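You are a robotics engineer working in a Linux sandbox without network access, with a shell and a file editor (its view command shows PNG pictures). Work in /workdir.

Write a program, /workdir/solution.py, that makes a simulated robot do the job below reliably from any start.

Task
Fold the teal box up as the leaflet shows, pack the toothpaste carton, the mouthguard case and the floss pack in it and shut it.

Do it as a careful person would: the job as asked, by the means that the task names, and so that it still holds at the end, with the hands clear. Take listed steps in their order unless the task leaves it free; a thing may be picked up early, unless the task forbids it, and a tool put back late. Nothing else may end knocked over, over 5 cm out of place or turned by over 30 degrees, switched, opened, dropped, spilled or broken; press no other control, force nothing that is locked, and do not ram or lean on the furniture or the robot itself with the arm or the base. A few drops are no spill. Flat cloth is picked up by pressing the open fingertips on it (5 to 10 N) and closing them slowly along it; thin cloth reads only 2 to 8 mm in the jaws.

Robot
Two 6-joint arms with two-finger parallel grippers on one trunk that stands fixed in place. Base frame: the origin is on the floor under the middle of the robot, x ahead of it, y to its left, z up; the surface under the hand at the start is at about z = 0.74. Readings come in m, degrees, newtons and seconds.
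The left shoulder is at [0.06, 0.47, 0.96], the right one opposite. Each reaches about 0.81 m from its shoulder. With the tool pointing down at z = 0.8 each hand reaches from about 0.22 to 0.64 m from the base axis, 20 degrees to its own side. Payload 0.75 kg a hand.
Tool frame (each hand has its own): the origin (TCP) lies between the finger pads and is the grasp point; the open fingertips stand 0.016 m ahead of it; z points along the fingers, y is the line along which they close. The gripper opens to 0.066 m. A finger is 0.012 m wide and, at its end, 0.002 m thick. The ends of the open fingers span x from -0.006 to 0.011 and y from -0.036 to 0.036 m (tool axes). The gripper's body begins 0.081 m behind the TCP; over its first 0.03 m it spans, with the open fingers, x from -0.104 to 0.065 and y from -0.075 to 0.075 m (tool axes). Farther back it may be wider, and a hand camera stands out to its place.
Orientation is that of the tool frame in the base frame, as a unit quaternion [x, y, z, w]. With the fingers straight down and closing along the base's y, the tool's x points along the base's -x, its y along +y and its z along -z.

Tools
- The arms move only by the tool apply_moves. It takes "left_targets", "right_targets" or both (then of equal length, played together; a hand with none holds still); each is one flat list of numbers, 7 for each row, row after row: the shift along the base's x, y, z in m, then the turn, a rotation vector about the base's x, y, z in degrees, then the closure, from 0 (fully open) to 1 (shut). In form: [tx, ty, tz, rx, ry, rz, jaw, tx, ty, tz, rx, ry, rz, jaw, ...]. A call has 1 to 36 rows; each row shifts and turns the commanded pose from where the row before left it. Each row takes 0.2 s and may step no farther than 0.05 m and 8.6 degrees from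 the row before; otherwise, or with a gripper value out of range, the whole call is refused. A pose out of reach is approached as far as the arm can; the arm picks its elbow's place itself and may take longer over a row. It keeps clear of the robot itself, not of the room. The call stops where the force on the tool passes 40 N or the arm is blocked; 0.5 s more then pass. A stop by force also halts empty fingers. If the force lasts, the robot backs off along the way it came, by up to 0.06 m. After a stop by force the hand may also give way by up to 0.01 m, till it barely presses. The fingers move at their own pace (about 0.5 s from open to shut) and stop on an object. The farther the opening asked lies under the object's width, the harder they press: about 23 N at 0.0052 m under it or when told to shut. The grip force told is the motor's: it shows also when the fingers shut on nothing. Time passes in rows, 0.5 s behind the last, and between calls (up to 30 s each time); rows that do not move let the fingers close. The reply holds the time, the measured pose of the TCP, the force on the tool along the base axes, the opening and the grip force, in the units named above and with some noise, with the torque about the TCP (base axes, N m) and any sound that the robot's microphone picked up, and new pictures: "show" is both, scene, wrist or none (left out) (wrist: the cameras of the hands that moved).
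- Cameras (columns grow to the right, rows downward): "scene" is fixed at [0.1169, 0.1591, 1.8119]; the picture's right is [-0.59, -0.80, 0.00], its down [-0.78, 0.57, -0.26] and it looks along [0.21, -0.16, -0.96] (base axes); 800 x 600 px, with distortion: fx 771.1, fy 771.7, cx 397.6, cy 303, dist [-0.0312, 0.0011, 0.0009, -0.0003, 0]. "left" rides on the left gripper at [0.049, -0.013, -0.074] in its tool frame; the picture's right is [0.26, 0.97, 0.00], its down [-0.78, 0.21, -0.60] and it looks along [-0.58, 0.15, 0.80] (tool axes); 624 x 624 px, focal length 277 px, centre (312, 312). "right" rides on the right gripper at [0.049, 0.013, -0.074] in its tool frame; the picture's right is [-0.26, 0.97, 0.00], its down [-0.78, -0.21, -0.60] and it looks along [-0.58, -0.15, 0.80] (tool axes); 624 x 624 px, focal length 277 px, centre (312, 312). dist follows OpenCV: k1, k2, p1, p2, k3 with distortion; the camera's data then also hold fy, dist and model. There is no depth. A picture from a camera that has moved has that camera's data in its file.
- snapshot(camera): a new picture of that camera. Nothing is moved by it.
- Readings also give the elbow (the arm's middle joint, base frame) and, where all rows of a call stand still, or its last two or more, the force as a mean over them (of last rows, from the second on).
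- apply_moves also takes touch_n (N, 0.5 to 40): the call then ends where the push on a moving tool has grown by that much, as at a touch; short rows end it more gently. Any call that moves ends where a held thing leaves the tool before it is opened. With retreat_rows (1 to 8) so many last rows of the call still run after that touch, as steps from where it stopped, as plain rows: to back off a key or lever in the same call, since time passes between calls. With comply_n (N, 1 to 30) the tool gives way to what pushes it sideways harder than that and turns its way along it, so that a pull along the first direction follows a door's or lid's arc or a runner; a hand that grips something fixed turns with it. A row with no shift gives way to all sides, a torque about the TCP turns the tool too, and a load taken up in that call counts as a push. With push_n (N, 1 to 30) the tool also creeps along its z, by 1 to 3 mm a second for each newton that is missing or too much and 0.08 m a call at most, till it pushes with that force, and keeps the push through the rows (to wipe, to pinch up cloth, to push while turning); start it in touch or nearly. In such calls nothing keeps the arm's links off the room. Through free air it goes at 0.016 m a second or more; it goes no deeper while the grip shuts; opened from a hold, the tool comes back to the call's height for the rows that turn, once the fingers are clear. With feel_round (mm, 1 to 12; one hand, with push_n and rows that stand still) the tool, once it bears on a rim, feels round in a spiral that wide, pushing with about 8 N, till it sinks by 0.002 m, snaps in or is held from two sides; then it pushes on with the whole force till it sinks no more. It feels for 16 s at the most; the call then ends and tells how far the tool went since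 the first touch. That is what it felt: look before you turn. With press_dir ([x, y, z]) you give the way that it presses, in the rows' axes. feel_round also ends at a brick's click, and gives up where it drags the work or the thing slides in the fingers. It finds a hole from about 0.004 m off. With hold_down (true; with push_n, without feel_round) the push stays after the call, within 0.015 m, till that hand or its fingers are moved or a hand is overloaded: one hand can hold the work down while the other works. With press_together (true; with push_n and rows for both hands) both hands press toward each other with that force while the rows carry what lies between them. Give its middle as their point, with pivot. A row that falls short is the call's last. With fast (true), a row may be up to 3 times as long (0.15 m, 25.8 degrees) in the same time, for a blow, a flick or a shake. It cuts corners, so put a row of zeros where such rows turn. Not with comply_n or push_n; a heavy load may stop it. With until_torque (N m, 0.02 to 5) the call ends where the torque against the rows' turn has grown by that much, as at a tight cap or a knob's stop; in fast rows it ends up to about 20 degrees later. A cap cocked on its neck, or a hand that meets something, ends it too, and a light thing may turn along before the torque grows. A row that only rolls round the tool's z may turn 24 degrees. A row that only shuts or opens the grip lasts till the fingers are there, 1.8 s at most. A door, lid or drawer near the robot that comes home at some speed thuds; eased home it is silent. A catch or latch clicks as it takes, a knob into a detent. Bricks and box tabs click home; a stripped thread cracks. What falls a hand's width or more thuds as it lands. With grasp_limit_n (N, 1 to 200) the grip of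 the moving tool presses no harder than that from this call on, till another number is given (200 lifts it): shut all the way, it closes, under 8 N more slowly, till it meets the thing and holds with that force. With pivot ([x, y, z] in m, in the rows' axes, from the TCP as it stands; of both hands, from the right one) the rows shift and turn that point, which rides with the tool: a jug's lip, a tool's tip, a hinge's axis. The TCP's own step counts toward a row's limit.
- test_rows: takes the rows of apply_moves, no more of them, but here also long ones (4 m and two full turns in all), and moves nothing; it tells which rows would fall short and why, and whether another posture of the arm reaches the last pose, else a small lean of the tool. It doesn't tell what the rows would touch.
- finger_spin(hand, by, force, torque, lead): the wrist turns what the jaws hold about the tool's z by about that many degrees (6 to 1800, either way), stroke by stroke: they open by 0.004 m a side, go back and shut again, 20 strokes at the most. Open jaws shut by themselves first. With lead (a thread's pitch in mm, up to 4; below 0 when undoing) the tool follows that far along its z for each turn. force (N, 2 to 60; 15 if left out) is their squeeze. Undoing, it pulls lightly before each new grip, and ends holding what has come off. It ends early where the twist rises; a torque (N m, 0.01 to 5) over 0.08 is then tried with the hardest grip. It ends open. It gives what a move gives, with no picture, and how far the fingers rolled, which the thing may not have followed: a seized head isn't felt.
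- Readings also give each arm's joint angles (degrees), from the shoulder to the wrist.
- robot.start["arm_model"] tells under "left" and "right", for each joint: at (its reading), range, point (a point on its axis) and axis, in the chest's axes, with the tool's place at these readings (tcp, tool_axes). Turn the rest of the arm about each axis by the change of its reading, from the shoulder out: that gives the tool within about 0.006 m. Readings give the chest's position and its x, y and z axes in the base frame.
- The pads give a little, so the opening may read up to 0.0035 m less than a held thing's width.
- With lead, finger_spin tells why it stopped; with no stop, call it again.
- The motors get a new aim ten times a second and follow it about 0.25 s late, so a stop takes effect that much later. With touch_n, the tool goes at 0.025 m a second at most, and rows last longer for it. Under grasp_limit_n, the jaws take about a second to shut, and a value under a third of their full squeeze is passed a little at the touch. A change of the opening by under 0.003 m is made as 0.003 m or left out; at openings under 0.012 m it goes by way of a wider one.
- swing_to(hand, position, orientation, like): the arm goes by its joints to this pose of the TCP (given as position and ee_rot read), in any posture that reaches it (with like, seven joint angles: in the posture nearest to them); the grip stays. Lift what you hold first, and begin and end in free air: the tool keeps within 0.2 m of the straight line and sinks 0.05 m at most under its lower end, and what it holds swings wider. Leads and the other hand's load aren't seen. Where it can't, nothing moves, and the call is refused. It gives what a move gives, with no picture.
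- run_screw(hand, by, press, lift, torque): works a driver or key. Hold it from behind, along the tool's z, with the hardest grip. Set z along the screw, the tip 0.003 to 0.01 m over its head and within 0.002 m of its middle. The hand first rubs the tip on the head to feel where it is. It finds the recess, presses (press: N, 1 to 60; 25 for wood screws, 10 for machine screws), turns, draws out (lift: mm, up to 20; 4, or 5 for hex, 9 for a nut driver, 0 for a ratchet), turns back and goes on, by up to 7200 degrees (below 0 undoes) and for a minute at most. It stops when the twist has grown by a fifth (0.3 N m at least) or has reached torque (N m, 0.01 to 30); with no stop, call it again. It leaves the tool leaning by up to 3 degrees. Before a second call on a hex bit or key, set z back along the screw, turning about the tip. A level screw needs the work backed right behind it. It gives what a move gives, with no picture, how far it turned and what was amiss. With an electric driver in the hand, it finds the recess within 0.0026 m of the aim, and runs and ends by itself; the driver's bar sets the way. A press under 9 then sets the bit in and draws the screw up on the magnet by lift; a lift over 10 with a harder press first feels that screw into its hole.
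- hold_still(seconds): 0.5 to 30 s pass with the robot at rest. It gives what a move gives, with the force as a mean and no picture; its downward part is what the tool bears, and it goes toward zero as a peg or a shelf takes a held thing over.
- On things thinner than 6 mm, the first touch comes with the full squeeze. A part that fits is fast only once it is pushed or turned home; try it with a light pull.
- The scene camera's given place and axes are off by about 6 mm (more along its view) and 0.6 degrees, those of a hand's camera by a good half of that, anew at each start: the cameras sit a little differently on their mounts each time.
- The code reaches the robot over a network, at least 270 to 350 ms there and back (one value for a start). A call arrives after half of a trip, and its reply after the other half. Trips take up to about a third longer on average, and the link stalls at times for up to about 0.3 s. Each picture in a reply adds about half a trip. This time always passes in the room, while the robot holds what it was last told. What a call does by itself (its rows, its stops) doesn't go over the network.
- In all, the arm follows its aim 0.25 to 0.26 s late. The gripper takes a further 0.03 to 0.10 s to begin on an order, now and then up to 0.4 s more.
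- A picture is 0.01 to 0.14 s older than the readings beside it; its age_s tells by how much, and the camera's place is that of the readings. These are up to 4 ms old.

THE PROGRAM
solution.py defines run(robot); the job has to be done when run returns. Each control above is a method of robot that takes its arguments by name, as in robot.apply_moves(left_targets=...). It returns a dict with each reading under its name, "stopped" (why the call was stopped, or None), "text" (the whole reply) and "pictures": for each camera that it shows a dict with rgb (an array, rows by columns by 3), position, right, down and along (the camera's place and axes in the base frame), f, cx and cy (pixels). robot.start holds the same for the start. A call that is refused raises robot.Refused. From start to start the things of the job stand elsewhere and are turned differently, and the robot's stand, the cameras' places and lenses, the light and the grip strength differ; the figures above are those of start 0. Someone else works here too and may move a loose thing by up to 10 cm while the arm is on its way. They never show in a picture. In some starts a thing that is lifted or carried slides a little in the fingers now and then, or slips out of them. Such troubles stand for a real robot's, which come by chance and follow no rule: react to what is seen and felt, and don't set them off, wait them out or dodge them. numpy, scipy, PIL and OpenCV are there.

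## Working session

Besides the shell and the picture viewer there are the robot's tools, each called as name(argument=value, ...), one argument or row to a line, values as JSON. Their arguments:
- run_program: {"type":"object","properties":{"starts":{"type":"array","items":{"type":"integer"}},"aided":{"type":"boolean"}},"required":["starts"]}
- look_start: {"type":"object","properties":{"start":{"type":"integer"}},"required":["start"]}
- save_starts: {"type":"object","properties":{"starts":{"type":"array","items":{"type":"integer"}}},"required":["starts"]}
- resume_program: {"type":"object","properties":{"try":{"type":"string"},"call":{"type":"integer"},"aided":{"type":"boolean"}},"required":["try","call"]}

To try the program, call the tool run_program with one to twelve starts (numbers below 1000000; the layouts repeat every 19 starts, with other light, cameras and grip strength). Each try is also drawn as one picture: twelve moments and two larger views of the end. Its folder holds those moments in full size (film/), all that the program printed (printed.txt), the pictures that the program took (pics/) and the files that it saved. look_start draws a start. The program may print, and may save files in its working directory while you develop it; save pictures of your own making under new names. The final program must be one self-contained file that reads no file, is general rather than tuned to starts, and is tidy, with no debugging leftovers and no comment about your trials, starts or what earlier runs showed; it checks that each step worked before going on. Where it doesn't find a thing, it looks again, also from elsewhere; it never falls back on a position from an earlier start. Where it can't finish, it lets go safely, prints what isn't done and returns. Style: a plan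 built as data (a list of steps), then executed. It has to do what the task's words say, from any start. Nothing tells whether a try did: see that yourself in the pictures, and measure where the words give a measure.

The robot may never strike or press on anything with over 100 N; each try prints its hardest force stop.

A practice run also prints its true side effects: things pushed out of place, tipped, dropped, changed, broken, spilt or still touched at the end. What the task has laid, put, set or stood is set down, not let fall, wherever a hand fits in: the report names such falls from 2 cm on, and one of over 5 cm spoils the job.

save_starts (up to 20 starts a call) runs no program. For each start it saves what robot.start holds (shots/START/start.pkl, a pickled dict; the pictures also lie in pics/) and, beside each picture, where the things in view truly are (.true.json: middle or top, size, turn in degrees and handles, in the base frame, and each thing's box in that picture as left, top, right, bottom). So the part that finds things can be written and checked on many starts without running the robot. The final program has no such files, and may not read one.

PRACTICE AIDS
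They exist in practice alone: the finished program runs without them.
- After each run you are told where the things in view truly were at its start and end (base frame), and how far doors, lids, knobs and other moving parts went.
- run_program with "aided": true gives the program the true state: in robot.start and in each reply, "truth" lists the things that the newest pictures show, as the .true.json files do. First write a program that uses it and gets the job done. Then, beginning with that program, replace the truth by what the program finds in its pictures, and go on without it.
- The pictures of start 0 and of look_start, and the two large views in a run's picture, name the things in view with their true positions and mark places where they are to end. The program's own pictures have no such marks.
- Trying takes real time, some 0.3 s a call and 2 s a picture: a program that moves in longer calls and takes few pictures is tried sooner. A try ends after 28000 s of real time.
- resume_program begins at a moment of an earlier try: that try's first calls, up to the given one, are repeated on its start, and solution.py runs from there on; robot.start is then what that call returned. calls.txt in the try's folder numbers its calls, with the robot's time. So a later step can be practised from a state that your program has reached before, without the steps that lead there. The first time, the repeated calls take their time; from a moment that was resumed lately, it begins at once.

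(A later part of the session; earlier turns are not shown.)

```bash
cd /workdir && sed -n 1,290p src/e_steps.py
```

```text
# ---------------------------------------------------------------- the steps

def lean(x, y):
    """The fingers' direction when the hand leans by these angles toward X and toward Y."""
    return unit([-sin(x) / cos(x), -sin(y) / cos(y), -1])


def find_box(rig, turns=range(-45, 46, 3)):
    """Take a clear look at the box from above, searching the table if it isn't where it was."""
    rig.park(*HANDS)
    if rig.look("scene") < 0.7:
        rig.tracker.search(rig.seen, turns)
        if rig.tracker.update(rig.seen) < 0.6:
            raise Trouble("the box is not in sight")


def get_ready(rig):
    for hand in HANDS:
        picture = Picture(hand, rig.robot.start["pictures"][hand])
        rig.tracker.mount[hand] = fit_mount(picture, rig.arms[hand].width)[0]
    rig.park(*HANDS)
    rig.tracker.x[POSE] = 0.35, 0.15, 0
    rig.tracker.search(rig.picture("scene"), range(-180, 180, 3))
    find_box(rig)


# Where along the box each hand presses to slide it, and how it is held.
ON_BLANK = {"left": (160, axes(lean(0, 10), EX)), "right": (-155, axes(lean(0, -30), -EX))}
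ON_TRAY = {"left": (190, axes(lean(0, 10), EY)), "right": (0, axes(lean(0, -12), EY))}


def slide_box(rig, goal):
    """Press a fingertip of each hand on the card and draw the box to its place."""
    spots = ON_TRAY if rig.tracker.angle("front wall") > 45 else ON_BLANK
    for _ in range(4):
        start, miss = rig.box(), goal - rig.box().pose
        if np.hypot(*miss[:2]) < 0.012 and abs(miss[2]) < 4:
            return
        points = {hand: (np.clip(1000 * (0.3 - start((0, y, 0), DOWN).position[0]), 0, 55), y) for hand, (y, _) in spots.items()}
        if np.linalg.norm(start((*points["right"], 0), DOWN).position[:2] - SHOULDER["right"][:2]) > 0.66:
            points, miss = {"left": points["left"]}, np.array([min(miss[0], 0), 0.6 * miss[1], 0])

        def ways(part, height, press=0):
            spot = Spot(*(start.pose + part * miss))
            return {hand: Way(spot((*point, height), DOWN).position, spots[hand][1], 0, -press * EZ)
                    for hand, point in points.items()}

        rig.travel(**ways(0, 65))
        rig.check("left")
        rig.follow([ways(0, 12)], step=15)
        rig.press(**ways(0, 4, 6))
        rig.follow([ways(part, 4, 6) for part in np.linspace(0, 1, int(2 + np.abs(miss * [120, 120, 0.6]).max()))]
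                   + [ways(1, 4), ways(1, 30)], step=15)
        rig.tracker.x[POSE] += miss
        rig.tracker.may_have_slid(15)
        find_box(rig)
    raise Trouble("the box does not slide to its place")


@dataclass
class Flap:
    """A panel that lies flat, and how to take it: at a point of its crease, from which it reaches outward."""
    name: str
    hand: str
    point: tuple
    outward: tuple
    width: float
    closing: int
    heel: float = 13


def rest_after(angle):
    """The angle to which a crease springs back."""
    return max(0, 0.63 * (angle - 10))


class Folder:
    """A hand astride a crease: its inner fingertip pins the card down, its outer one works the panel."""

    def __init__(self, rig, flap):
        self.rig, self.flap, self.arm = rig, flap, rig.arms[flap.hand]
        self.outward, self.point = np.array([*flap.outward, 0.0]), np.array([*flap.point, 0.0])
        self.wide, self.rest = min(OPEN, flap.width + flap.heel), rig.tracker.angle(flap.name)
        self.home = rig.box().pose

    def way(self, behind, tilt, gap, press=0, up=0, opening=None):
        """The inner fingertip so far behind the crease, and the outer one a gap from it, raised by the tilt."""
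        across = cos(tilt) * self.outward + sin(tilt) * EZ
        tool = axes(sin(tilt) * self.outward - cos(tilt) * EZ, self.flap.closing * across)
        heel = self.point - (behind + 2.5) * self.outward + (max(3, -gap * sin(tilt)) + up) * EZ
        return self.rig.box()(heel + (2.5 + gap / 2) * across, tool, opening or gap, -press * EZ)

    def go(self, *ways, **manner):
        self.rig.move(**{self.flap.hand: ways}, pressing=True, **manner)

    def anchor(self, behind):
        """Correct the box's place by the inner fingertip, which is known to be so far behind the crease."""
        box, here = self.rig.box(), self.arm.here()
        heel = here.position - self.flap.closing * here.rotation[:, 1] * (self.arm.width / 2 + 2.5) / 1000
        miss = (box.local(heel) - self.point) @ self.outward + behind + 2.5
        self.rig.tracker.x[:2] += (box.frame[:3, :3] @ self.outward)[:2] * miss / 1000

    def sight(self):
        """Come down over the panel and look at it on the way."""
        hand = self.flap.hand
        self.rig.travel(**{hand: self.way(8, -5, self.wide, up=105)})
        self.rig.check(hand)
        self.rig.move(**{hand: [self.way(8, -5, self.wide, up=25 + self.flap.width * sin(self.rest))]}, step=20)
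        self.rig.look(hand)

    def undo_creep(self):
        if np.hypot(*(self.rig.box().pose - self.home)[:2]) > 0.018:
            note(self.rig, "crept")
            find_box(self.rig)
            slide_box(self.rig, self.home)
            self.sight()

    def let_go(self, behind, tilt):
        """Open up, see where the card has slid to, and stand astride the panel again."""
        gap = min(OPEN, self.arm.width + 3)
        self.rig.grip(self.flap.hand, gap)
        self.go(self.way(behind, tilt, gap, up=6), self.way(behind, tilt, max(gap, 45), up=6), step=12)
        self.rig.tracker.expect(self.flap.name, self.rest, 12)
        self.rig.tracker.may_have_slid(12)
        self.rig.look("scene")
        self.go(self.way(4, tilt, OPEN, up=6), self.way(4, 0, OPEN, up=6), step=12)
        note(self.rig, f"rest {self.rest:.0f}")

    def stroke(self):
        """Pinch the panel by its edge and tip it up for as long as the pinch holds."""
        self.undo_creep()
        start, wide, length = self.rest, self.wide, self.flap.width * cos(self.rest)
        behind, low, level = wide - length, -np.degrees(5.5 / wide), -np.degrees(2.1 / wide)
        clear = min(behind - 5, wide - self.flap.width - 3)
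        self.go(self.way(clear, low, OPEN, up=5), self.way(clear, low, wide, up=3), self.way(clear, low, wide),
                self.way(clear, low, wide, 4), self.way(behind + 4, low, wide, 4), step=6)
        self.anchor(behind)
        self.go(self.way(behind + 2, level, wide, 4))
        pin, pinch = (20, FIRST_PINCH) if start < 2 else (17, 8)
        self.go(self.way(behind + 2, level, wide, pin))
        narrowest = length - 10 - start / 5
        self.rig.grip(self.flap.hand, narrowest, pinch)
        gap = self.arm.width + 1.5
        behind = gap - length
        self.anchor(behind)
        line = f"w {self.arm.width:.1f} P{-self.arm.push[2]:.0f}/{pinch}"
        for tilt in (2, 8, 11, 14, 17, 24, 33, 42):
            self.go(self.way(behind + 5 + tilt / 8, tilt, gap, pin - tilt / 12, opening=narrowest), degrees=1.5 if tilt < 20 else 3)
            line += f" {tilt}:{self.arm.width:.0f}/{self.arm.squeeze:.0f}"
            if self.arm.squeeze < 2.5:
                break
            self.rest = max(self.rest, rest_after(start + 1.2 * tilt + 2 - 0.7 * (gap - self.arm.width - 3)))
        self.rig.wait(0.5)
        note(self.rig, line)
        self.let_go(behind + 5 + tilt / 8 + (self.arm.width - gap) / 2, tilt)

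    def sweep(self, behind, path):
        """Pin the card and lead the outer finger along a path of tilts and gaps. Returns whether it took the panel along."""
        self.undo_creep()
        self.rig.tracker.expect(self.flap.name, 75, 15)
        self.go(self.way(behind, 3, OPEN, up=4), step=12)
        self.rig.press(**{self.flap.hand: self.way(behind, 3, OPEN, 8)})
        line = "sweep"
        for tilt, gap in path:
            self.go(self.way(behind, tilt, gap, 15, opening=self.arm.opening), degrees=5)
            if gap != self.arm.opening:
                self.rig.grip(self.flap.hand, gap, 14 if gap else 8)
            line += f" {self.arm.width:.0f}/{self.arm.squeeze:.0f}"
            if not 1.5 < self.arm.width < max(gap + 8, 30):
                note(self.rig, line + " NO")
                length = self.arm.width - behind
                self.rest = np.clip(np.degrees(np.arccos(min(1, length / self.flap.width))), 15, 32) if length > 0 else 3
                self.let_go(behind + (self.arm.width - gap) / 2, tilt)
                self.sight()
                return False
        self.rig.wait(1)
        note(self.rig, line)
        gap = self.arm.width + 3
        self.rig.grip(self.flap.hand, gap)
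        self.go(self.way(behind, tilt, gap, 10), self.way(behind, tilt / 2, 40, 10), self.way(behind, 0, OPEN, 6),
                self.way(behind, 0, OPEN, up=5), step=8)
        self.arm.settle()
        self.rest = 70
        self.rig.tracker.may_have_slid(15)
        return True

    def stand_up(self, bend):
        """Stroke the panel until it is steep enough to be swept upright, and bend it on by so much."""
        for count in range(1, 13):
            ripe = self.rest >= 18 or count % 4 == 0
            self.stroke()
            if ripe and self.sweep(8, [(0, OPEN), (0, 44), (0, 26), (0, 7), (0, 0), (0, 7), (bend, 7)]):
                return
        raise Trouble(f"the {self.flap.name} does not lift")


def measure(rig, name, low=0, high=120):
    """The angle of a crease as the scene camera sees it."""
    find_box(rig)
    angles = np.arange(low, high + 1, 2.0)
    scores = rig.tracker.scan(rig.seen, name, angles)
    angle = np.median(angles[scores > scores.max() - 3])
    rig.tracker.expect(name, angle, 3)
    note(rig, f"measured {name} {angle}")
    return angle


def fold_up(rig, flap, goal, behind=None):
    """Raise a flat panel and bend it so far over that it rests at the goal."""
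    if rig.tracker.doubt(flap.name) > 8 and measure(rig, flap.name) < 55:
        rig.tracker.expect(flap.name, 10, 12)
    folder = Folder(rig, flap)
    if folder.rest >= goal:
        return
    folder.sight()
    if folder.rest < 55:
        folder.stand_up(46 if behind else 18)
    if behind:
        rig.look("scene")
        folder.sweep(behind, [(15, OPEN), (20, 45), (35, 30), (42, 18), (42, 5)])
    for ear in (name for name in NAMES if PANELS[name][0] == flap.name):
        rig.tracker.expect(ear, -5, 5)
    if measure(rig, flap.name) < goal:
        rig.tracker.expect(flap.name, rig.tracker.angle(flap.name), 10)
        raise Trouble(f"the {flap.name} does not stand up")


FAR_SIDE = Flap("far side", "left", (86.5, 35), (1, 0), 53, 1)
NEAR_SIDE = Flap("near side", "left", (-86.5, 35), (-1, 0), 53, -1)


def hold_down(rig, hand, point, tool, press=10):
    """Pin the card with shut fingers until let_up."""
    box = rig.box()
    rig.travel(**{hand: box((*point, 70), tool, 0)})
    rig.check(hand)
    box = rig.box()
    rig.move(step=15, **{hand: [box((*point, 12), tool, 0)]})
    rig.press(**{hand: box((*point, 4), tool, 0, -press * EZ)})


def let_up(rig, hand):
    here = rig.arms[hand].here()
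    rig.move(step=15, **{hand: [here, Way(here.position + 0.03 * EZ, here.rotation)]})


def turn_ear(rig, hand, name, goal):
    """Take the ear between the fingers from above and turn it about its crease."""
    tracker, index = rig.tracker, NAMES.index(name)
    sx, sy = np.sign(PANELS[name][3][0])

    def way(angle, up=0, opening=None):
        x = tracker.x.copy()
        x[2 + index], x[2 + PARENT[index]] = angle, np.interp(angle, (50, 110), (81, 88))
        frame = tracker.frames(x)[index]
        tool = frame[:3, :3] @ axes(-sx * EX, -sy * EZ)
        return Way(apply(frame, np.array([sx * 120, sy * 120, 0]) / 1000) + up * EZ / 1000, tool, opening)

    start = max(0, tracker.angle(name))
    rig.travel(**{hand: way(start, 90, 50)})
    rig.look(hand)
    rig.move(**{hand: [way(start, 31)]})
    rig.check(hand)
    rig.move(step=15, pressing=True, **{hand: [way(start, 31, 36), way(start)]})
    tracker.expect(name, 88, 12)
    rig.grip(hand, 0, 20)
    if not 1.2 < rig.arms[hand].width < 6:
        raise Trouble(f"the {name} is not between the fingers")
    rig.move(step=12, pressing=True, **{hand: [way(angle) for angle in np.linspace(start, goal, 20)]})
    rig.wait(2)
    rig.move(step=12, pressing=True, **{hand: [way(angle) for angle in np.linspace(goal, 90, 8)]})
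    rig.grip(hand, 24)
    rig.move(step=20, **{hand: [way(90, 45)]})
    note(rig, "let go")
    tracker.expect(PANELS[name][0], 84, 4)
    tracker.may_have_slid(5)


def fold_ears(rig, end, goal, bend):
    hand, holder, point = ("right", "left", (0, 200)) if end == "front" else ("left", "right", (0, -165))
    names = [f"{side} {end} ear" for side in ("far", "near")]
    for attempt in range(3):
        for name in names:
            if rig.tracker.doubt(name) > 8:
                measure(rig, name, -10, 130)
        todo = [name for name in names if rig.tracker.angle(name) < goal]
        if not todo:
            return
        hold_down(rig, holder, point, axes(lean(0, 20 * np.sign(point[1])), EY))
```

```bash
cd /workdir && sed -n 290,545p src/e_steps.py
```

```text
        hold_down(rig, holder, point, axes(lean(0, 20 * np.sign(point[1])), EY))
        for name in todo:
            turn_ear(rig, hand, name, bend + 5 * attempt)
        let_up(rig, holder)
    raise Trouble(f"the {end} ears do not stay in")


INNER_WALL = Flap("inner wall", "right", (0, -136.4), (0, -1), 50.3, -1, heel=11)


def lift_inner_wall(rig):
    """Stroke the inner wall until a finger fits under it."""
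    folder = Folder(rig, INNER_WALL)
    if folder.rest < 30:
        folder.sight()
        for _ in range(8):
            start = folder.rest
            folder.stroke()
            if start >= 20 or folder.rest >= 32:
                break
        rig.tracker.expect("inner wall", 35, 12)
        rig.park("right")


def astride_front(rig, y, z, gap, slant):
    """The right hand at the front wall, its inner fingertip at y and z."""
    across = np.array([0, cos(slant), sin(slant)])
    return rig.box()(np.array([ROLL_X, y, z]) - across * gap / 2, axes(lean(0, -slant), across), gap)


def roll_front_wall(rig):
    hold_down(rig, "left", (0, 42), axes(lean(0, 40), EY), 14)
    rig.travel(right=astride_front(rig, -205, 60, 0, 45))
    rig.look("right")
    rig.move(step=12, right=[astride_front(rig, -205, 7, 0, 45)])
    arm = rig.arms["right"]
    rig.grip("right", 0, 15)
    rig.tracker.expect("front wall", 50, 12)
    for place in ROLL:
        way = astride_front(rig, *place)
        rig.lead("right", way, 10)
        note(rig, f"{place} w={arm.width:.0f}/{arm.squeeze:.0f} lag={(1000*(way.position-arm.here().position)[1:]).round()} P={arm.push[1:].round()} F={arm.force.round()}")
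    rig.move(step=15, left=[rig.arms["left"].here(), rig.box()((0, 100, 75), axes(lean(0, 40), EY))])
    rig.grip("right", 0)
    note(rig, f"squeezed w={arm.width:.1f} f={arm.squeeze}")
    if arm.width < 4.5:
        rig.tracker.expect("inner wall", 3, 12)
    if arm.width < 8.5:
        raise Trouble("the inner wall is not rolled in")
    rig.grip("right", 12)
    for name, angle in (("front wall", 90), ("wall top", 57), ("inner wall", 120), ("near side", 88), ("far side", 88),
                        ("near front ear", 90), ("far front ear", 90)):
        rig.tracker.expect(name, angle, 2)
    rig.tracker.may_have_slid(5)


def click_tabs(rig):
    """Press on the top of the rolled wall while the right hand lines its tabs up with their slots."""
    def way(z, press=0, y=-70.5):
        return rig.box()((-62, y, z), axes(lean(-20, 15), EX), 0, -press * EZ)

    def press_down():
        rig.move(pressing=True, left=[way(56, 13)])
        rig.bear("left")

    clicks = rig.clicks
    rig.travel(left=way(120, y=30))
    for z in (110, 78):
        rig.move(step=20, left=[way(z)])
        rig.look("left")
    rig.move(step=6, left=[way(64)])
    rig.press(left=way(59, 6))
    press_down()
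    for squeeze in (14, 8, 20, 14):
        note(rig, f"pressed {rig.arms['left'].push} {rig.arms['left'].force}".replace("pressed", "bore"))
        if rig.clicks > clicks:
            break
        rig.move(pressing=True, left=[way(57, 5)])
        rig.grip("right", 0, squeeze)
        note(rig, f"squeezed {rig.arms['right'].width:.1f}")
        press_down()
        rig.grip("right", 13)
        rig.bear("left")
        rig.wait(1)
    let_up(rig, "left")
    rig.move(left=[way(120, y=30)])
    rig.grip("right", 50)
    rig.move(step=20, right=[astride_front(rig, -48, 75, 50, 0)])
    if rig.clicks == clicks:
        raise Trouble("the tabs do not click in")
    for name in NAMES[1:3] + ["near front ear", "far front ear", "front wall", "wall top", "inner wall"]:
        rig.tracker.expect(name, 90, 0.7)
    rig.tracker.may_have_slid(8)


def lock_front_wall(rig):
    if rig.tracker.angle("wall top") < 80:
        lift_inner_wall(rig)
        try:
            roll_front_wall(rig)
            click_tabs(rig)
        except Trouble:
            rig.tracker.expect("front wall", 50, 12)
            raise
    find_box(rig)


FLAP = Flap("flap", "left", (0, 273.1), (0, 1), 45.5, 1)
FAR_WING = Flap("far wing", "left", (82.2, 198), (1, 0), 45.2, 1)
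NEAR_WING = Flap("near wing", "left", (-82.2, 198), (-1, 0), 45.2, -1)


def on_lid(rig, name, point, back, lid, flap=55):
    """Where a point of the lid, a wing or the flap is in the box's axes at these angles of their creases."""
    x = rig.tracker.x.copy()
    x[[2 + NAMES.index(crease) for crease in ("back wall", "lid", "flap")]] = back, lid, flap
    return rig.box().local(apply(rig.tracker.frames(x)[NAMES.index(name)], np.divide(point, 1000)))


def raise_back_wall(rig):
    """Lift the lid by a wing until the back wall stands."""
    def way(back, lid, up=0, opening=None):
        point = on_lid(rig, "near wing", (-110, 189, 0), back, lid)
        return rig.box()(point + up * EZ, axes(lean(0, 8 - 0.46 * (back + lid)), -EX), opening)

    hold_down(rig, "right", (50, 5), axes(lean(0, -20), EY))
    rig.travel(left=way(0, 0, 75, 40))
    rig.look("left")
    rig.move(step=20, left=[way(0, 0, 32)])
    rig.look("left")
    rig.move(step=15, pressing=True, left=[way(0, 0)])
    rig.grip("left", 0, 12)
    if not 1.2 < rig.arms["left"].width < 6:
        raise Trouble("the wing is not between the fingers")
    for angles in ((15, 3), (35, 6), (55, 6), (68, 6), (78, 5), (60, 4), (42, 2)):
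        rig.move(step=15, pressing=True, left=[way(*angles)], options={"show": "both"})
        note(rig, f"{angles} w={rig.arms['left'].width:.1f}")
    rig.grip("left", 24)
    note(rig, "opened")
    here = rig.arms["left"].here()
    rig.move(step=20, left=[Way(here.position - 0.06 * here.rotation[:, 2], here.rotation)])
    let_up(rig, "right")
    rig.tracker.expect("back wall", 38, 12)
    rig.tracker.expect("lid", 0, 12)
    rig.tracker.expect("back wall", measure(rig, "back wall", 0, 70), 9)


def push_box(rig, y):
    """Push the open box over to where the left hand can reach its front."""
    def way(spot, gap):
        return spot((0, -82 - gap, 20), axes(lean(0, -35), -EX), OPEN)

    find_box(rig)
    start, end = rig.box(), Spot(rig.box().pose[0], y, 0)
    if start.pose[1] < y - 0.02:
        rig.travel(right=way(start, 35))
        rig.move(step=10, right=[way(start, 0), way(end, 0), way(end, 35)])
        rig.tracker.x[POSE] = end.pose
        rig.tracker.may_have_slid(15)
        find_box(rig)
    if rig.box().pose[1] < y - 0.02:
        raise Trouble("the box does not slide to its place")


def shut_lid(rig):
    def pin(y, z, press=0):
        tool = turn(EZ * 20) @ axes(lean(0, -61), EY)
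        return rig.box()((25, y, z) - 9 * tool[:, 1], tool, 18, -press * EZ)

    def on_top(back, lid, reach, slant, aside=1, gap=0, press=0):
        away = np.interp(slant, (-5, 25), (20, 0))
        tool = turn(-EX * slant) @ turn(-EY * away) @ DOWN
        point = on_lid(rig, "lid", (25 - 50 * aside, 129.6 + reach, -2 - 5 * sin(away)), back, lid)
        return rig.box()(point - tool[:, 1] * gap / 2, tool, gap, -press * EZ)

    def tuck(lid, flap, depth):
        reach = np.interp(flap, (48, 100), (106, 95))
        span = (on_lid(rig, "flap", (0, 273.1 + depth, -1.5), 87, lid, flap) - on_lid(rig, "lid", (0, 129.6 + reach, -2), 87, lid))
        way = on_top(87, lid, reach, np.degrees(np.arctan2(span[2], -span[1])), 1, min(OPEN, np.linalg.norm(span)))
        way.push = 2 * EY
        return way

    def push(way):
        rig.move(step=10, degrees=5, pressing=True, left=[way])
        lag = (way.position - rig.arms["left"].here().position) * 1000
        note(rig, f"lid lag={lag.round()} w={rig.arms['left'].width:.0f}/{way.opening:.0f}")
        if np.linalg.norm(lag) > 16:
            raise Trouble("the lid jams")
        gone.append(way)

    rig.travel(left=rig.box()((-25, -20, 120), turn(-EY * 20) @ DOWN, 0))
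    rig.check("left")
    gone = [on_top(20, 0, 122, 52, 0)]
    rig.travel(left=Way(gone[0].position + [0, 0.07, 0.02], gone[0].rotation, 0), right=pin(-130, 90))
    rig.look("right")
    rig.move(step=15, right=[pin(-80, 70)])
    rig.look("right")
    for name, angle in (("back wall", 45), ("lid", 40), ("flap", 60)):
        rig.tracker.expect(name, angle, 12)
    try:
        rig.move(step=8, right=[pin(-72, 62)])
        rig.press(right=pin(-72, 56, 12))
        rig.move(left=gone)
        for place in ((45, 8, 122, 52), (62, 18, 122, 50), (75, 16, 70, 50), (85, 16, 35, 50), (92, 20, 30, 48),
                      (92, 32, 35, 45), (91, 45, 42, 42), (90, 55, 50, 40)):
            push(on_top(*place, aside=0))
        push(on_top(88, 56, 104, 40, gap=OPEN))
        for place in ((57, 48, 29), (58, 75, 29), (60, 98, 29), (63, 110, 29), (69, 113, 28), (75, 112, 26), (81, 110, 22)):
            push(tuck(*place))
        push(on_top(87, 82, 95, 15, gap=OPEN))
        push(on_top(87, 86, 100, 15, gap=30))
    except Trouble:
        rig.move(step=12, degrees=5, left=gone[::-1])
        raise
    finally:
        rig.move(step=15, right=[pin(-72, 57), pin(-84, 68), pin(-130, 90)])
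    push(on_top(87, 92, 105, 10))
    push(on_top(87, 93, 105, 10, press=3))
    let_up(rig, "left")
    rig.wait(3)
    rig.tracker.may_have_slid(6)
    rig.look("right")
    rig.tracker.expect("back wall", 87, 12)
    angles = np.arange(68, 100, 2)
    lid = angles[rig.tracker.scan(rig.seen, "lid", angles).argmax()]
    find_box(rig)
    strip = rig.box()(cuboid(range(-60, 61, 5), (-58, -52, -46), (57,)) * 1000, DOWN).position
    covered = sample(rig.seen.teal, rig.seen.project(rig.tracker.camera(rig.seen), strip)).mean()
    note(rig, f"shut? lid {lid} covered {covered:.2f}")
    if lid < 85 or covered < 0.8:
        rig.tracker.expect("back wall", 45, 12)
        raise Trouble("the lid does not stay shut")


ROLL_X = 50
ROLL = [(-174, 8, 0, 45), (-160, 22, 0, 45), (-148, 45, 10, 45), (-125, 68, 30, 45), (-100, 82, 48, 45), (-76, 91, 56, 45),
        (-54, 85, 56, 45), (-43, 71, 51, 30), (-41, 56, 46, 20), (-43, 43, 40, 10), (-47, 33, 34, 0), (-53, 25, 27, 0),
        (-58, 17, 21, 0)]
FIRST_PINCH = 12


def back_off(rig):
    """Take the load off the hands, loosen their hold and draw them back."""
    for hand, arm in rig.arms.items():
        here = arm.here()
        if here.position[2] < TABLE + 0.11:
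            try:
                rig.move(**{hand: [here]})
                rig.grip(hand, min(OPEN, arm.width + 35) if arm.width > 1.5 else 0)
                rig.move(step=12, **{hand: [Way(here.position - 0.07 * here.rotation[:, 2], here.rotation)]})
            except Trouble:
                arm.settle()
    rig.tracker.may_have_slid(15)
```

```bash
cd /workdir && cat src/e_things.py src/f_plan.py dev/harness.py dev/build.py dev/s.sh dev/st.sh
```

```text
# ---------------------------------------------------------------- the things to pack

HAND_CORNERS = np.vstack([cuboid((-35, 35), (-75, 0, 75), (-111, -78)), cuboid((-125, -30), (-25, 25), (-150, -85)),
                          cuboid((30, 67), (-28, 28), (-105, -72)), cuboid((-15, 30), (-58, 58), (-43,))])
LOOKOUTS = [(0.33, -0.3), (0.46, -0.33), (0.33, -0.08), (0.44, -0.14)]
SIDINGS = [(0.53, -0.39, 90), (0.42, -0.44, 0), (0.3, -0.33, 90), (0.52, -0.51, 0), (0.54, -0.3, 0)]


def sight(rig, camera, thing):
    """Look for a thing with one camera, and note its place if it shows."""
    rig.look(camera)
    pose = Finder(rig.seen, rig.tracker.camera(rig.seen), thing).find(rig.places.get(thing.name))
    if pose is not None:
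        rig.places[thing.name] = pose
    note_thing(rig, camera, thing, pose)
    return pose is not None


def locate(rig, thing):
    """Find a thing from above or, failing that, with the right hand's camera."""
    rig.park(*HANDS)
    if sight(rig, "scene", thing):
        return
    last_seen = [np.clip(rig.places[thing.name][:2], (0.3, -0.5), (0.46, -0.12))] if thing.name in rig.places else []
    for x, y in last_seen + LOOKOUTS:
        rig.travel(right=Way(np.array([x, y, TABLE + 0.2]), DOWN, OPEN))
        if sight(rig, "right", thing):
            return
    raise Trouble(f"the {thing.name} is not in sight")


def grasp(pose, leaning, up=0, opening=None, back=0):
    """The fingertips on both sides of a thing whose pose is (x, y, heading), the hand leaning along and across it."""
    along = lean(-leaning[0], leaning[1])
    height = 7 + 22 * abs(sin(leaning[1])) + up
    return Spot(*pose)(height * EZ + back * along / along[2], axes(along, EY), opening)


def strain(arm, way):
    """How near a way brings the joints to their ends, and the hand to the table, the robot or what stands behind."""
    joints = arm.posture(way)
    x, _, z = apply(forward(arm.hand, joints)[0], HAND_CORNERS).T
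    behind = max(0.51, way.position[0] + 0.05)
    room = 1000 * np.min([z - TABLE - 0.015, x - 0.135, np.maximum(x - 0.18, z - 0.833),
                          (behind - x) * cos(31) + (z - TABLE) * sin(31)])
    play = np.r_[joints - JOINT_LOW, JOINT_HIGH - joints, joints[4] - 15, joints[2] - 40].min()
    return 6 * max(0, 14 - room) + 12 * max(0, 5 - play) + max(0, abs(joints[5]) - 100)


def choose_grasp(rig, thing, goals):
    """The easiest leaning of the hand, its turn against the thing, and its place and heading at one of the goals."""
    arm, pose, choices = rig.arms["right"], rig.places[thing.name], []
    variety = np.random.default_rng(rig.attempt)
    for leaning in ((along, across) for along in range(-14, 43, 7) for across in (0, -6, 6, -12, 12, -20, 20)):
        takes = [(turned, max(strain(arm, grasp(pose + EZ * turned, leaning, up)) for up in (0, 40)))
                 for turned in range(0, 360, 90 if thing.size[0] < OPEN - 10 else 180)]
        puts = [(goal + EZ * turned, 8 * rank + strain(arm, grasp(goal + EZ * turned, leaning)))
                for rank, goal in enumerate(goals) for turned in (0, 180)]
        cost = abs(leaning[0]) + abs(leaning[1]) * (1 + thing.size[1] / 25) + variety.uniform(0, 40 * rig.attempt)
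        choices += [(cost + take[1] + put[1] + swing / 30, leaning, take[0], put[0]) for take in takes for put in puts
                    if (swing := abs(wrap(put[0][2] - pose[2] - take[0]))) < 135]
    return min(choices, key=lambda choice: choice[0])[1:]


def carry(rig, thing, goals, height):
    """Pick a thing up and set it down at one of the goals (x, y, heading), passing so high over the table."""
    arm, top = rig.arms["right"], thing.size[2] + 3
    for _ in range(2):
        leaning, take, end = choose_grasp(rig, thing, goals())
        rig.travel(right=grasp(rig.places[thing.name] + EZ * take, leaning, top, OPEN, 115 - top))
        if not sight(rig, "right", thing):
            raise Trouble(f"the {thing.name} is not where it was")
    pose, width = rig.places[thing.name], thing.size[take % 180 == 0]
    note(rig, f"grasp {thing.name} {leaning} {take} {end}")
    for back in (35, 0):
        rig.move(step=15, right=[grasp(pose + EZ * take, leaning, top, min(OPEN, width + 20), back)])
        if not sight(rig, "right", thing) or np.abs(wrap(rig.places[thing.name] - pose) * [50, 50, 0.07]).max() > 1:
            raise Trouble(f"the {thing.name} has moved")
        pose = rig.places[thing.name]
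    rig.move(step=12, right=[grasp(pose + EZ * take, leaning, up) for up in (top, 0)])
    rig.grip("right", 0, 8)
    note(rig, f"holds {arm.width:.1f} {arm.squeeze}")
    if not 0.7 * width < arm.width < width + 6:
        raise Trouble(f"the {thing.name} is not between the fingers")
    floor = 3 * (height > 50)
    rig.move(step=1.5 if leaning[1] else 4, right=[grasp(pose + EZ * take, leaning, 12)])
    rig.move(step=20, degrees=6, holding=True, right=[grasp(pose + EZ * take, leaning, height), grasp(end, leaning, height)])
    if arm.width < 0.7 * width:
        raise Trouble(f"the {thing.name} has slipped out")
    rig.move(step=10, holding=True, right=[grasp(end, leaning, floor - 1)])
    note(rig, f"down {arm.width:.1f} {arm.squeeze} lag {(grasp(end, leaning, floor - 1).position - arm.here().position) * 1000}")
    rig.grip("right", min(OPEN, arm.width + 10))
    rig.move(step=15, right=[grasp(end, leaning, 62), grasp(end, leaning, 85, OPEN)])
    rig.places[thing.name] = end - EZ * take
    if not sight(rig, "right", thing):
        raise Trouble(f"the {thing.name} is not where it was put")


def is_aside(thing, pose):
    x, y, _ = thing.footprint(pose).T
    return np.all((0.24 < x) & (x < 0.59) & (y < np.where((0.335 < x) & (x < 0.475), -0.385, -0.26)))


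def set_aside(rig, thing, height=40):
    """Move a thing out of the way of the blank and the hands, to where it is easy to take."""
    for other in THINGS:
        if other is thing or other.name not in rig.places:
            locate(rig, other)
    if is_aside(thing, rig.places[thing.name]):
        return
    others = np.vstack([[*other.footprint(rig.places[other.name]), rig.places[other.name]]
                        for other in THINGS if other is not thing])[:, :2]
    free = [siding for siding in np.array(SIDINGS) if is_aside(thing, siding) and
            np.linalg.norm(others[:, None] - [*thing.footprint(siding)[:, :2], siding[:2]], axis=2).min() > 0.035]
    if not free:
        raise Trouble(f"there is no room to put the {thing.name} aside")
    note(rig, f"free {len(free)}")
    carry(rig, thing, lambda: free, height)


def place_in_box(rig, thing):
    box = rig.box()
    return np.array([*box((*thing.place[:2], 0), DOWN).position[:2], box.pose[2] + thing.place[2]])


def is_packed(rig, thing):
    x, y, _ = rig.box().local(thing.footprint(rig.places[thing.name])).T
    astray = np.linalg.norm((rig.places[thing.name] - place_in_box(rig, thing))[:2])
    return astray < 0.012 and np.abs(x).max() < 78 and -60 < y.min() and y.max() < 73


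def pack(rig, thing):
    find_box(rig)
    locate(rig, thing)
    if not is_packed(rig, thing):
        leaning = choose_grasp(rig, thing, [place_in_box(rig, thing)])[0]
        if max(map(abs, leaning)) > 14:
            set_aside(rig, thing, 72)
        carry(rig, thing, lambda: [place_in_box(rig, thing)], 72)
    if not is_packed(rig, thing):
        raise Trouble(f"the {thing.name} is not in its place in the box")


# ---------------------------------------------------------------- the plan

# What is to be done, where the box has to lie for it (x, y, yaw), the step and its arguments.
PLAN = [
    ("find the blank", None, get_ready),
    ("clear the toothpaste carton away", None, set_aside, TOOTHPASTE),
    ("clear the mouthguard case away", None, set_aside, MOUTHGUARD),
    ("clear the floss pack away", None, set_aside, FLOSS),
    ("fold the far side up", (0.345, 0.13, 0), fold_up, FAR_SIDE, 74, 28),
    ("fold the near side up", (0.405, 0.13, 8), fold_up, NEAR_SIDE, 74, 28),
    ("fold the back ears in", (0.355, 0.045, 0), fold_ears, "back", 84, 168),
    ("fold the front ears in", (0.345, -0.015, 0), fold_ears, "front", 72, 152),
    ("lift the edge of the front wall", None, lift_inner_wall),
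    ("roll the front wall over the ears and click it in", None, lock_front_wall),
    ("crease the lid's flap", (0.345, -0.04, 0), fold_up, FLAP, 40),
    ("crease the far wing", (0.345, -0.04, 0), fold_up, FAR_WING, 85, 30),
    ("crease the near wing", (0.405, -0.04, 0), fold_up, NEAR_WING, 85, 30),
    ("raise the back wall", (0.335, -0.02, 0), raise_back_wall),
    ("pack the toothpaste carton", None, pack, TOOTHPASTE),
    ("pack the mouthguard case", None, pack, MOUTHGUARD),
    ("pack the floss pack", None, pack, FLOSS),
    ("push the box within the left hand's reach", None, push_box, 0.1),
    ("shut the lid", None, shut_lid),
]
ATTEMPTS = 4


def carry_out(rig, place, step, *arguments):
    """Try a step until its own checks pass. Returns what went wrong last, or None."""
    for rig.attempt in range(ATTEMPTS):
        try:
            if rig.attempt:
                find_box(rig)
            if place:
                slide_box(rig, place)
            return step(rig, *arguments)
        except (Trouble, rig.robot.Refused) as trouble:
            reason = str(trouble)
            note_trouble(rig, trouble)
            back_off(rig)
    return reason


def run(robot):
    rig = Rig(robot)
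    for done, (words, *step) in enumerate(PLAN):
        if reason := carry_out(rig, *step):
            print(f"Could not {words}: {reason}.")
            print("Not done:", "; ".join(words for words, *_ in PLAN[done:]) + ".")
            return
    print("The box is folded, packed and shut.")

# ---- dev harness
import pickle, base64, copy, zlib, traceback
_notes=open('notes.txt','w')
_print=print
def print(*a): _print(*a,file=_notes,flush=True)
np.set_printoptions(precision=3, suppress=True, linewidth=200)
TRUE={'left side':'near side','right side':'far side','left front ear':'near front ear','right front ear':'far front ear','left back ear':'near back ear','right back ear':'far back ear','front wall':'front wall','wall top':'wall top','inner wall':'inner wall','back wall':'back wall','lid':'lid','left lid wing':'near wing','right lid wing':'far wing','lid flap':'flap'}
SHORT=dict(zip(NAMES[1:],'ns fs nfe ffe nbe fbe front top inner back lid nw fw flap'.split()))
def truth_of(things):
    T={t['name']:t for t in things}
    ang={TRUE[n[9:]]:t['now'] for n,t in T.items() if n[9:] in TRUE}
    b=T.get('teal box')
    return (np.array([*b['centre'][:2],b['yaw'],b['tilt']]) if b else None),ang
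def state_of(rig):
    return copy.deepcopy(dict(tracker=rig.tracker.__dict__,arms={h:{k:v for k,v in a.__dict__.items() if k!='tracker'} for h,a in rig.arms.items()},
        rest={k:v for k,v in rig.__dict__.items() if k not in('robot','tracker','arms','reply','log','marks','calls','seen','known')}))
def restore(rig,st):
    rig.tracker.__dict__.update(st['tracker']); rig.__dict__.update(st['rest'])
    for h,a in rig.arms.items(): a.__dict__.update(st['arms'][h])
_last={}
class DevRig(Rig):
    def __init__(s,robot):
        super().__init__(robot); s.log=[('start',robot.start,None)]; s.marks={}; s.calls=0; s.known={}
    def call(s,control,**a):
        before=state_of(s); r=super().call(control,**a); s.calls+=1; r['args']=(control,a); s.log.append((s.calls,r,before))
        txt=r['text']; s.known.update(truth_of(r.get('truth') or [])[1])
        if r.get('stopped'): print(s.calls,'STOP',r['stopped'][:150])
        if 'out of reach' in txt: print(s.calls,'REACH',txt.split('out of reach')[1].split('\n')[0][35:])
        if r.get('heard'): print(s.calls,'HEARD',r['heard'])
        return r
    def move(s,*a,**k):
        if WATCH: k['options']={**(k.get('options') or {}),'show':'wrist'} if k.get('pressing') else k.get('options')
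        ok=super().move(*a,**k)
        if k.get('pressing') and WATCH and getattr(s,'loud',True):
            for h in HANDS:
                if h in k:
                    arm=s.arms[h]; print(f'  {s.calls} {h[0]} err',(s.box().frame[:3,:3].T@(arm.here().position-arm.way_at(arm.goal).position)*1000).round(1),'F',arm.force.round().astype(int),f'w={arm.width:.1f} f={s.reply[h+"_finger_force"]}',s.tell())
        return ok
    def tell(s,est=False):
        r=s.reply
        p,a=truth_of(r.get('truth') or []); out=''; a=s.known
        if p is not None: out+=(f'd{((s.tracker.x[POSE]-p[:3])*[1000,1000,1]).round(1)}' if est else f'{p}')
        for n in NAMES[1:]:
            if n in a and (abs(a[n]-_last.get(n,0))>1.5 or est and abs(s.tracker.angle(n)-a[n])>4 and s.tracker.doubt(n)<8): out+=f' {SHORT[n]}={a[n]:.0f}'+(f'({s.tracker.angle(n):.0f})' if est and abs(s.tracker.angle(n)-a[n])>1.5 else '')
        if not est: _last.update({n:v for n,v in a.items() if abs(v-_last.get(n,0))>1.5})
        return out
def note(rig,text): 'press' in text and not WATCH or print(' ',rig.calls,text,rig.tell())
def note_thing(rig,camera,thing,pose):
    t=[t for t in rig.reply.get('truth') or [] if t['name']==thing.name]
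    if pose is None or not t: return print(' ',rig.calls,camera,thing.name[:5],None if pose is None else pose.round(3))
    t=t[0]; m=1 if thing.labelled else 2
    print(' ',rig.calls,camera,thing.name[:5],pose.round(3),'d',((pose[:2]-t['centre'][:2])*1000).round(),round(wrap(m*(pose[2]-t['yaw']))/m),*(['tilt',t['tilt']] if t['tilt'] else []))
ATTEMPTS=TRIES
def note_trouble(rig,e): print(' ',rig.calls,'TROUBLE',str(e)[:80],[t.name for t in traceback.extract_tb(e.__traceback__)][1:4],rig.tell())
_update=Tracker.update
def run(robot):
    rig=DevRig(robot); first=0
    if 'pictures' in robot.start and 'scene' in robot.start['pictures']: globals()['FIRST_PINCH']=(8,12)[int(robot.start['pictures']['scene']['rgb'].sum())%2]
    def update(t,p):
        sh=_update(t,p); e=rig.tell(True)
        if WATCH or sh<0.85 or '(' in e: print(f'  {rig.calls} see {p.camera} {sh:.2f}',e)
        return sh
    Tracker.update=update
    if RESUME:
        first,rig.calls,st=pickle.loads(zlib.decompress(base64.b64decode(RESUME))); restore(rig,st)
        if 'left_position' in robot.start:
            for a in rig.arms.values(): a.read(robot.start)
    try:
        for i,(words,*step) in list(enumerate(PLAN))[first:LAST]:
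            rig.marks[i]=(rig.calls,state_of(rig)); print(f"== {i} {words} call {rig.calls} t={rig.reply.get('time_s')}")
            if carry_out(rig,*step): print('FAILED'); return
        rig.marks[i+1]=(rig.calls,state_of(rig)); print(f"== {i+1} END call {rig.calls}",rig.tracker.x[POSE])
    except Exception: traceback.print_exc(file=_notes,limit=-2); _notes.flush()
    finally:
        pickle.dump(rig.marks,open('marks.pkl','wb')); pickle.dump(rig.log,open('log.pkl','wb'))
"""build.py [--from RUN STEP [AS]] [--last N] [--watch]"""
import sys,glob,pickle,zlib,base64
a=sys.argv[1:]; src=''.join(open(f).read() for f in sorted(glob.glob('/workdir/src/?_*.py')))
res=None
if '--from' in a:
    i=a.index('--from'); d=sorted(glob.glob(f'/workdir/runs/{a[i+1]}*'))[0]; k=int(a[i+2]); calls,st=pickle.load(open(d+'/marks.pkl','rb'))[k]
    if len(a)>i+3 and a[i+3].isdigit(): k=int(a[i+3])
    res=base64.b64encode(zlib.compress(pickle.dumps((k,calls,st)))).decode(); print('resume',d.split('/')[-1],'call',calls)
last=int(a[a.index('--last')+1]) if '--last' in a else None
open('/workdir/solution.py','w').write(src+f'\nRESUME={res!r}\nLAST={last}\nWATCH={"--watch" in a}\nTRIES={1 if "--once" in a else 4}\n'+open('/workdir/dev/harness.py').read())
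#!/bin/bash
# s.sh run : troubles and last step of each start
for d in /workdir/runs/$1*; do echo "## $(basename $d) $(grep '^==' $d/notes.txt | tail -1 | cut -c1-60) $(tail -1 $d/notes.txt | cut -c1-${E:-60})"
awk '/^==/{s=$2} /TROUBLE|Error|thud/{print "  s" s, $0}' $d/notes.txt | sed -E "s/stopped in row ([0-9]+) \((l|r)[a-z]* hand\): the force[^[]*/FORCE \2\1 /; s/TROUBLE //; s/'//g; s/ +/ /g" | cut -c1-${W:-130}; done
#!/bin/bash
# st.sh run step : the notes of one step
sed -n "/^== $2 /,/^== $(($2+1)) /p" /workdir/runs/$1*/notes.txt | sed -E 's/\[ *0\.[0-9]+ +-?0\.[0-9]+ +-?[0-9]+\. +0\. +\]//; s/ +/ /g; s/\[ /[/g' | grep -v -E "${X:-^$}" | cut -c1-${W:-120}
```

```bash
cd /workdir && cat dev/lg.py dev/c.py dev/fr.py dev/hl.py; grep -H REACH runs/060*/notes.txt | cut -c1-200; du -sh runs; df -h . | tail -1
```

```text
import sys,glob,pickle,re,copy
for f in sorted(glob.glob('/workdir/src/?_*.py')): exec(open(f).read())
np.set_printoptions(precision=1,suppress=True,linewidth=200)
TRUE={'left side':'near side','right side':'far side','left front ear':'near front ear','right front ear':'far front ear','left back ear':'near back ear','right back ear':'far back ear','front wall':'front wall','wall top':'wall top','inner wall':'inner wall','back wall':'back wall','lid':'lid','left lid wing':'near wing','right lid wing':'far wing','lid flap':'flap'}
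def runs(p): return sorted(glob.glob(f'/workdir/runs/{p}*'))
def calls(d):
    """n, step, reply, state before, true angles so far, true box"""
    L=pickle.load(open(d+'/log.pkl','rb')); M=sorted((c,k) for k,(c,_) in pickle.load(open(d+'/marks.pkl','rb')).items()); known={}; box=None
    for n,r,st in L[1:]:
        for t in r.get('truth') or []:
            if t['name'][9:] in TRUE: known[TRUE[t['name'][9:]]]=t['now']
            if t['name']=='teal box': box=t
        yield n,max([k for c,k in M if c<n],default=-1),r,st,dict(known),box
def tracker(st):
    T=Tracker(); T.__dict__.update(copy.deepcopy(st['tracker'])); return T
"""c.py run first last [hand]: calls in brief"""
import sys,glob,pickle,numpy as np
np.set_printoptions(precision=3,suppress=True,linewidth=200)
L=pickle.load(open(sorted(glob.glob(f'/workdir/runs/{sys.argv[1]}*'))[0]+'/log.pkl','rb'))
for n,r,st in L[1:]:
    if int(sys.argv[2])<=n<=int(sys.argv[3]):
        c,a=r['args']
        for h in ('left','right'):
            if h+'_targets' in a:
                T=np.reshape(a[h+'_targets'],(-1,7))
                print(n,h[0],len(T),'rows p',np.array(r[h+'_position']),'q',np.round(np.delete(r[h+'_joint angles'],2)).astype(int),'F',np.round(r[h+'_contact_force']).astype(int),'w',round(r[h+'_grip_width']*1000,1),(r['stopped'] or '')[:45])
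                if len(sys.argv)>4: print((T*[1000,1000,1000,1,1,1,1]).round(1)[:int(sys.argv[4])])
"""fr.py run first last hand : reading, push, slack force, lag"""
import sys,glob,pickle
for f in sorted(glob.glob('/workdir/src/?_*.py')): exec(open(f).read())
np.set_printoptions(precision=0,suppress=True,linewidth=200)
L=pickle.load(open(sorted(glob.glob(f'/workdir/runs/{sys.argv[1]}*'))[0]+'/log.pkl','rb')); h=sys.argv[4]
for n,r,st in L[1:]:
    if int(sys.argv[2])<=n<=int(sys.argv[3]) and h+'_position' in r:
        a=st['arms'][h]; q=np.array(r[h+'_joint angles'])[[0,1,3,4,5,6]]*JOINT_SIGN[h]
        tip=lambda q: apply(forward(h,q)[0],FINGERTIP)
        print(n,'F',np.array(r[h+'_contact_force']),'push',a['push'],'slack',(a['slack']/DEAD_BAND*9).round().astype(int),'lag',1000*(tip(a['goal'])-tip(q)),(a['goal']-q).round().astype(int)[3:],f"w={r[h+'_grip_width']*1000:.0f}",'STOP'*bool(r['stopped']))
"""hl.py run step a b : heel's place relative to the true box (zeroed at last hand look)"""
import sys
exec(open('/workdir/dev/lg.py').read())
FL={4:FAR_SIDE,5:NEAR_SIDE,8:INNER_WALL,10:FLAP,11:FAR_WING,12:NEAR_WING}
f=FL[int(sys.argv[2])]; h=f.hand; off=np.zeros(3); out=[]; prev=None
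for n,s,r,st,k,b in calls(runs(sys.argv[1])[0]):
    true=np.array([*b['centre'][:2],b['yaw']]) if b else None
    if prev==h: off=st['tracker']['x'][:3]-true; x0=st['tracker']['x'].copy()
    prev=r['args'][1].get('camera')
    if int(sys.argv[3])<=n<=int(sys.argv[4]) and h+'_position' in r:
        T=tracker(st); T.x[17:]=x0[17:]; A=Arm(h,T,r); here=A.here(); box=Spot(*(true+off))
        heel=box.local(here.position-f.closing*here.rotation[:,1]*(A.width/2+2.5)/1000)
        o=np.array([*f.outward,0]); tilt=np.degrees(np.arcsin(here.rotation[:,2]@box.frame[:3,:3]@o))
        out.append(f"{n}: b{-(heel-[*f.point,0])@o-2.5:.0f} z{heel[2]:.0f} t{tilt:.0f} w{A.width:.0f} P{-st['arms'][h]['push'][2]:.0f} F{np.linalg.norm(A.force):.0f} x{true[0]*1000:.0f} a{k.get(f.name,0):.0f}")
print(' | '.join(out))
runs/060_start114/notes.txt:560 REACH  row 31 (row 31: joint 2 at its end (1 is at the shoulder); short by 0.011 m and 0.0 degrees)
runs/060_start114/notes.txt:566 REACH  row 20 (row 20: the arm is stretched; short by 0.023 m and 4.0 degrees)
runs/060_start114/notes.txt:569 REACH  row 20 (row 20: the arm is stretched; short by 0.017 m and 3.0 degrees)
runs/060_start117/notes.txt:214 REACH  row 1 (row 1: the arm can't take that pose from this posture; short by 0.0 m and 3.0 degrees)
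runs/060_start117/notes.txt:262 REACH  row 1 (row 1: the arm can't take that pose from this posture; short by 0.0 m and 5.0 degrees)
runs/060_start122/notes.txt:88 REACH  row 1 (row 1: the arm can't take that pose from this posture; short by 0.0 m and 3.0 degrees)
runs/060_start122/notes.txt:210 REACH  row 1 (row 1: the arm can't take that pose from this posture; short by 0.0 m and 3.0 degrees)
runs/060_start131/notes.txt:206 REACH  row 1 (row 1: the arm can't take that pose from this posture; short by 0.0 m and 4.0 degrees)
9.3G	runs
/dev/vda        252G   11G   71G  14% /
```

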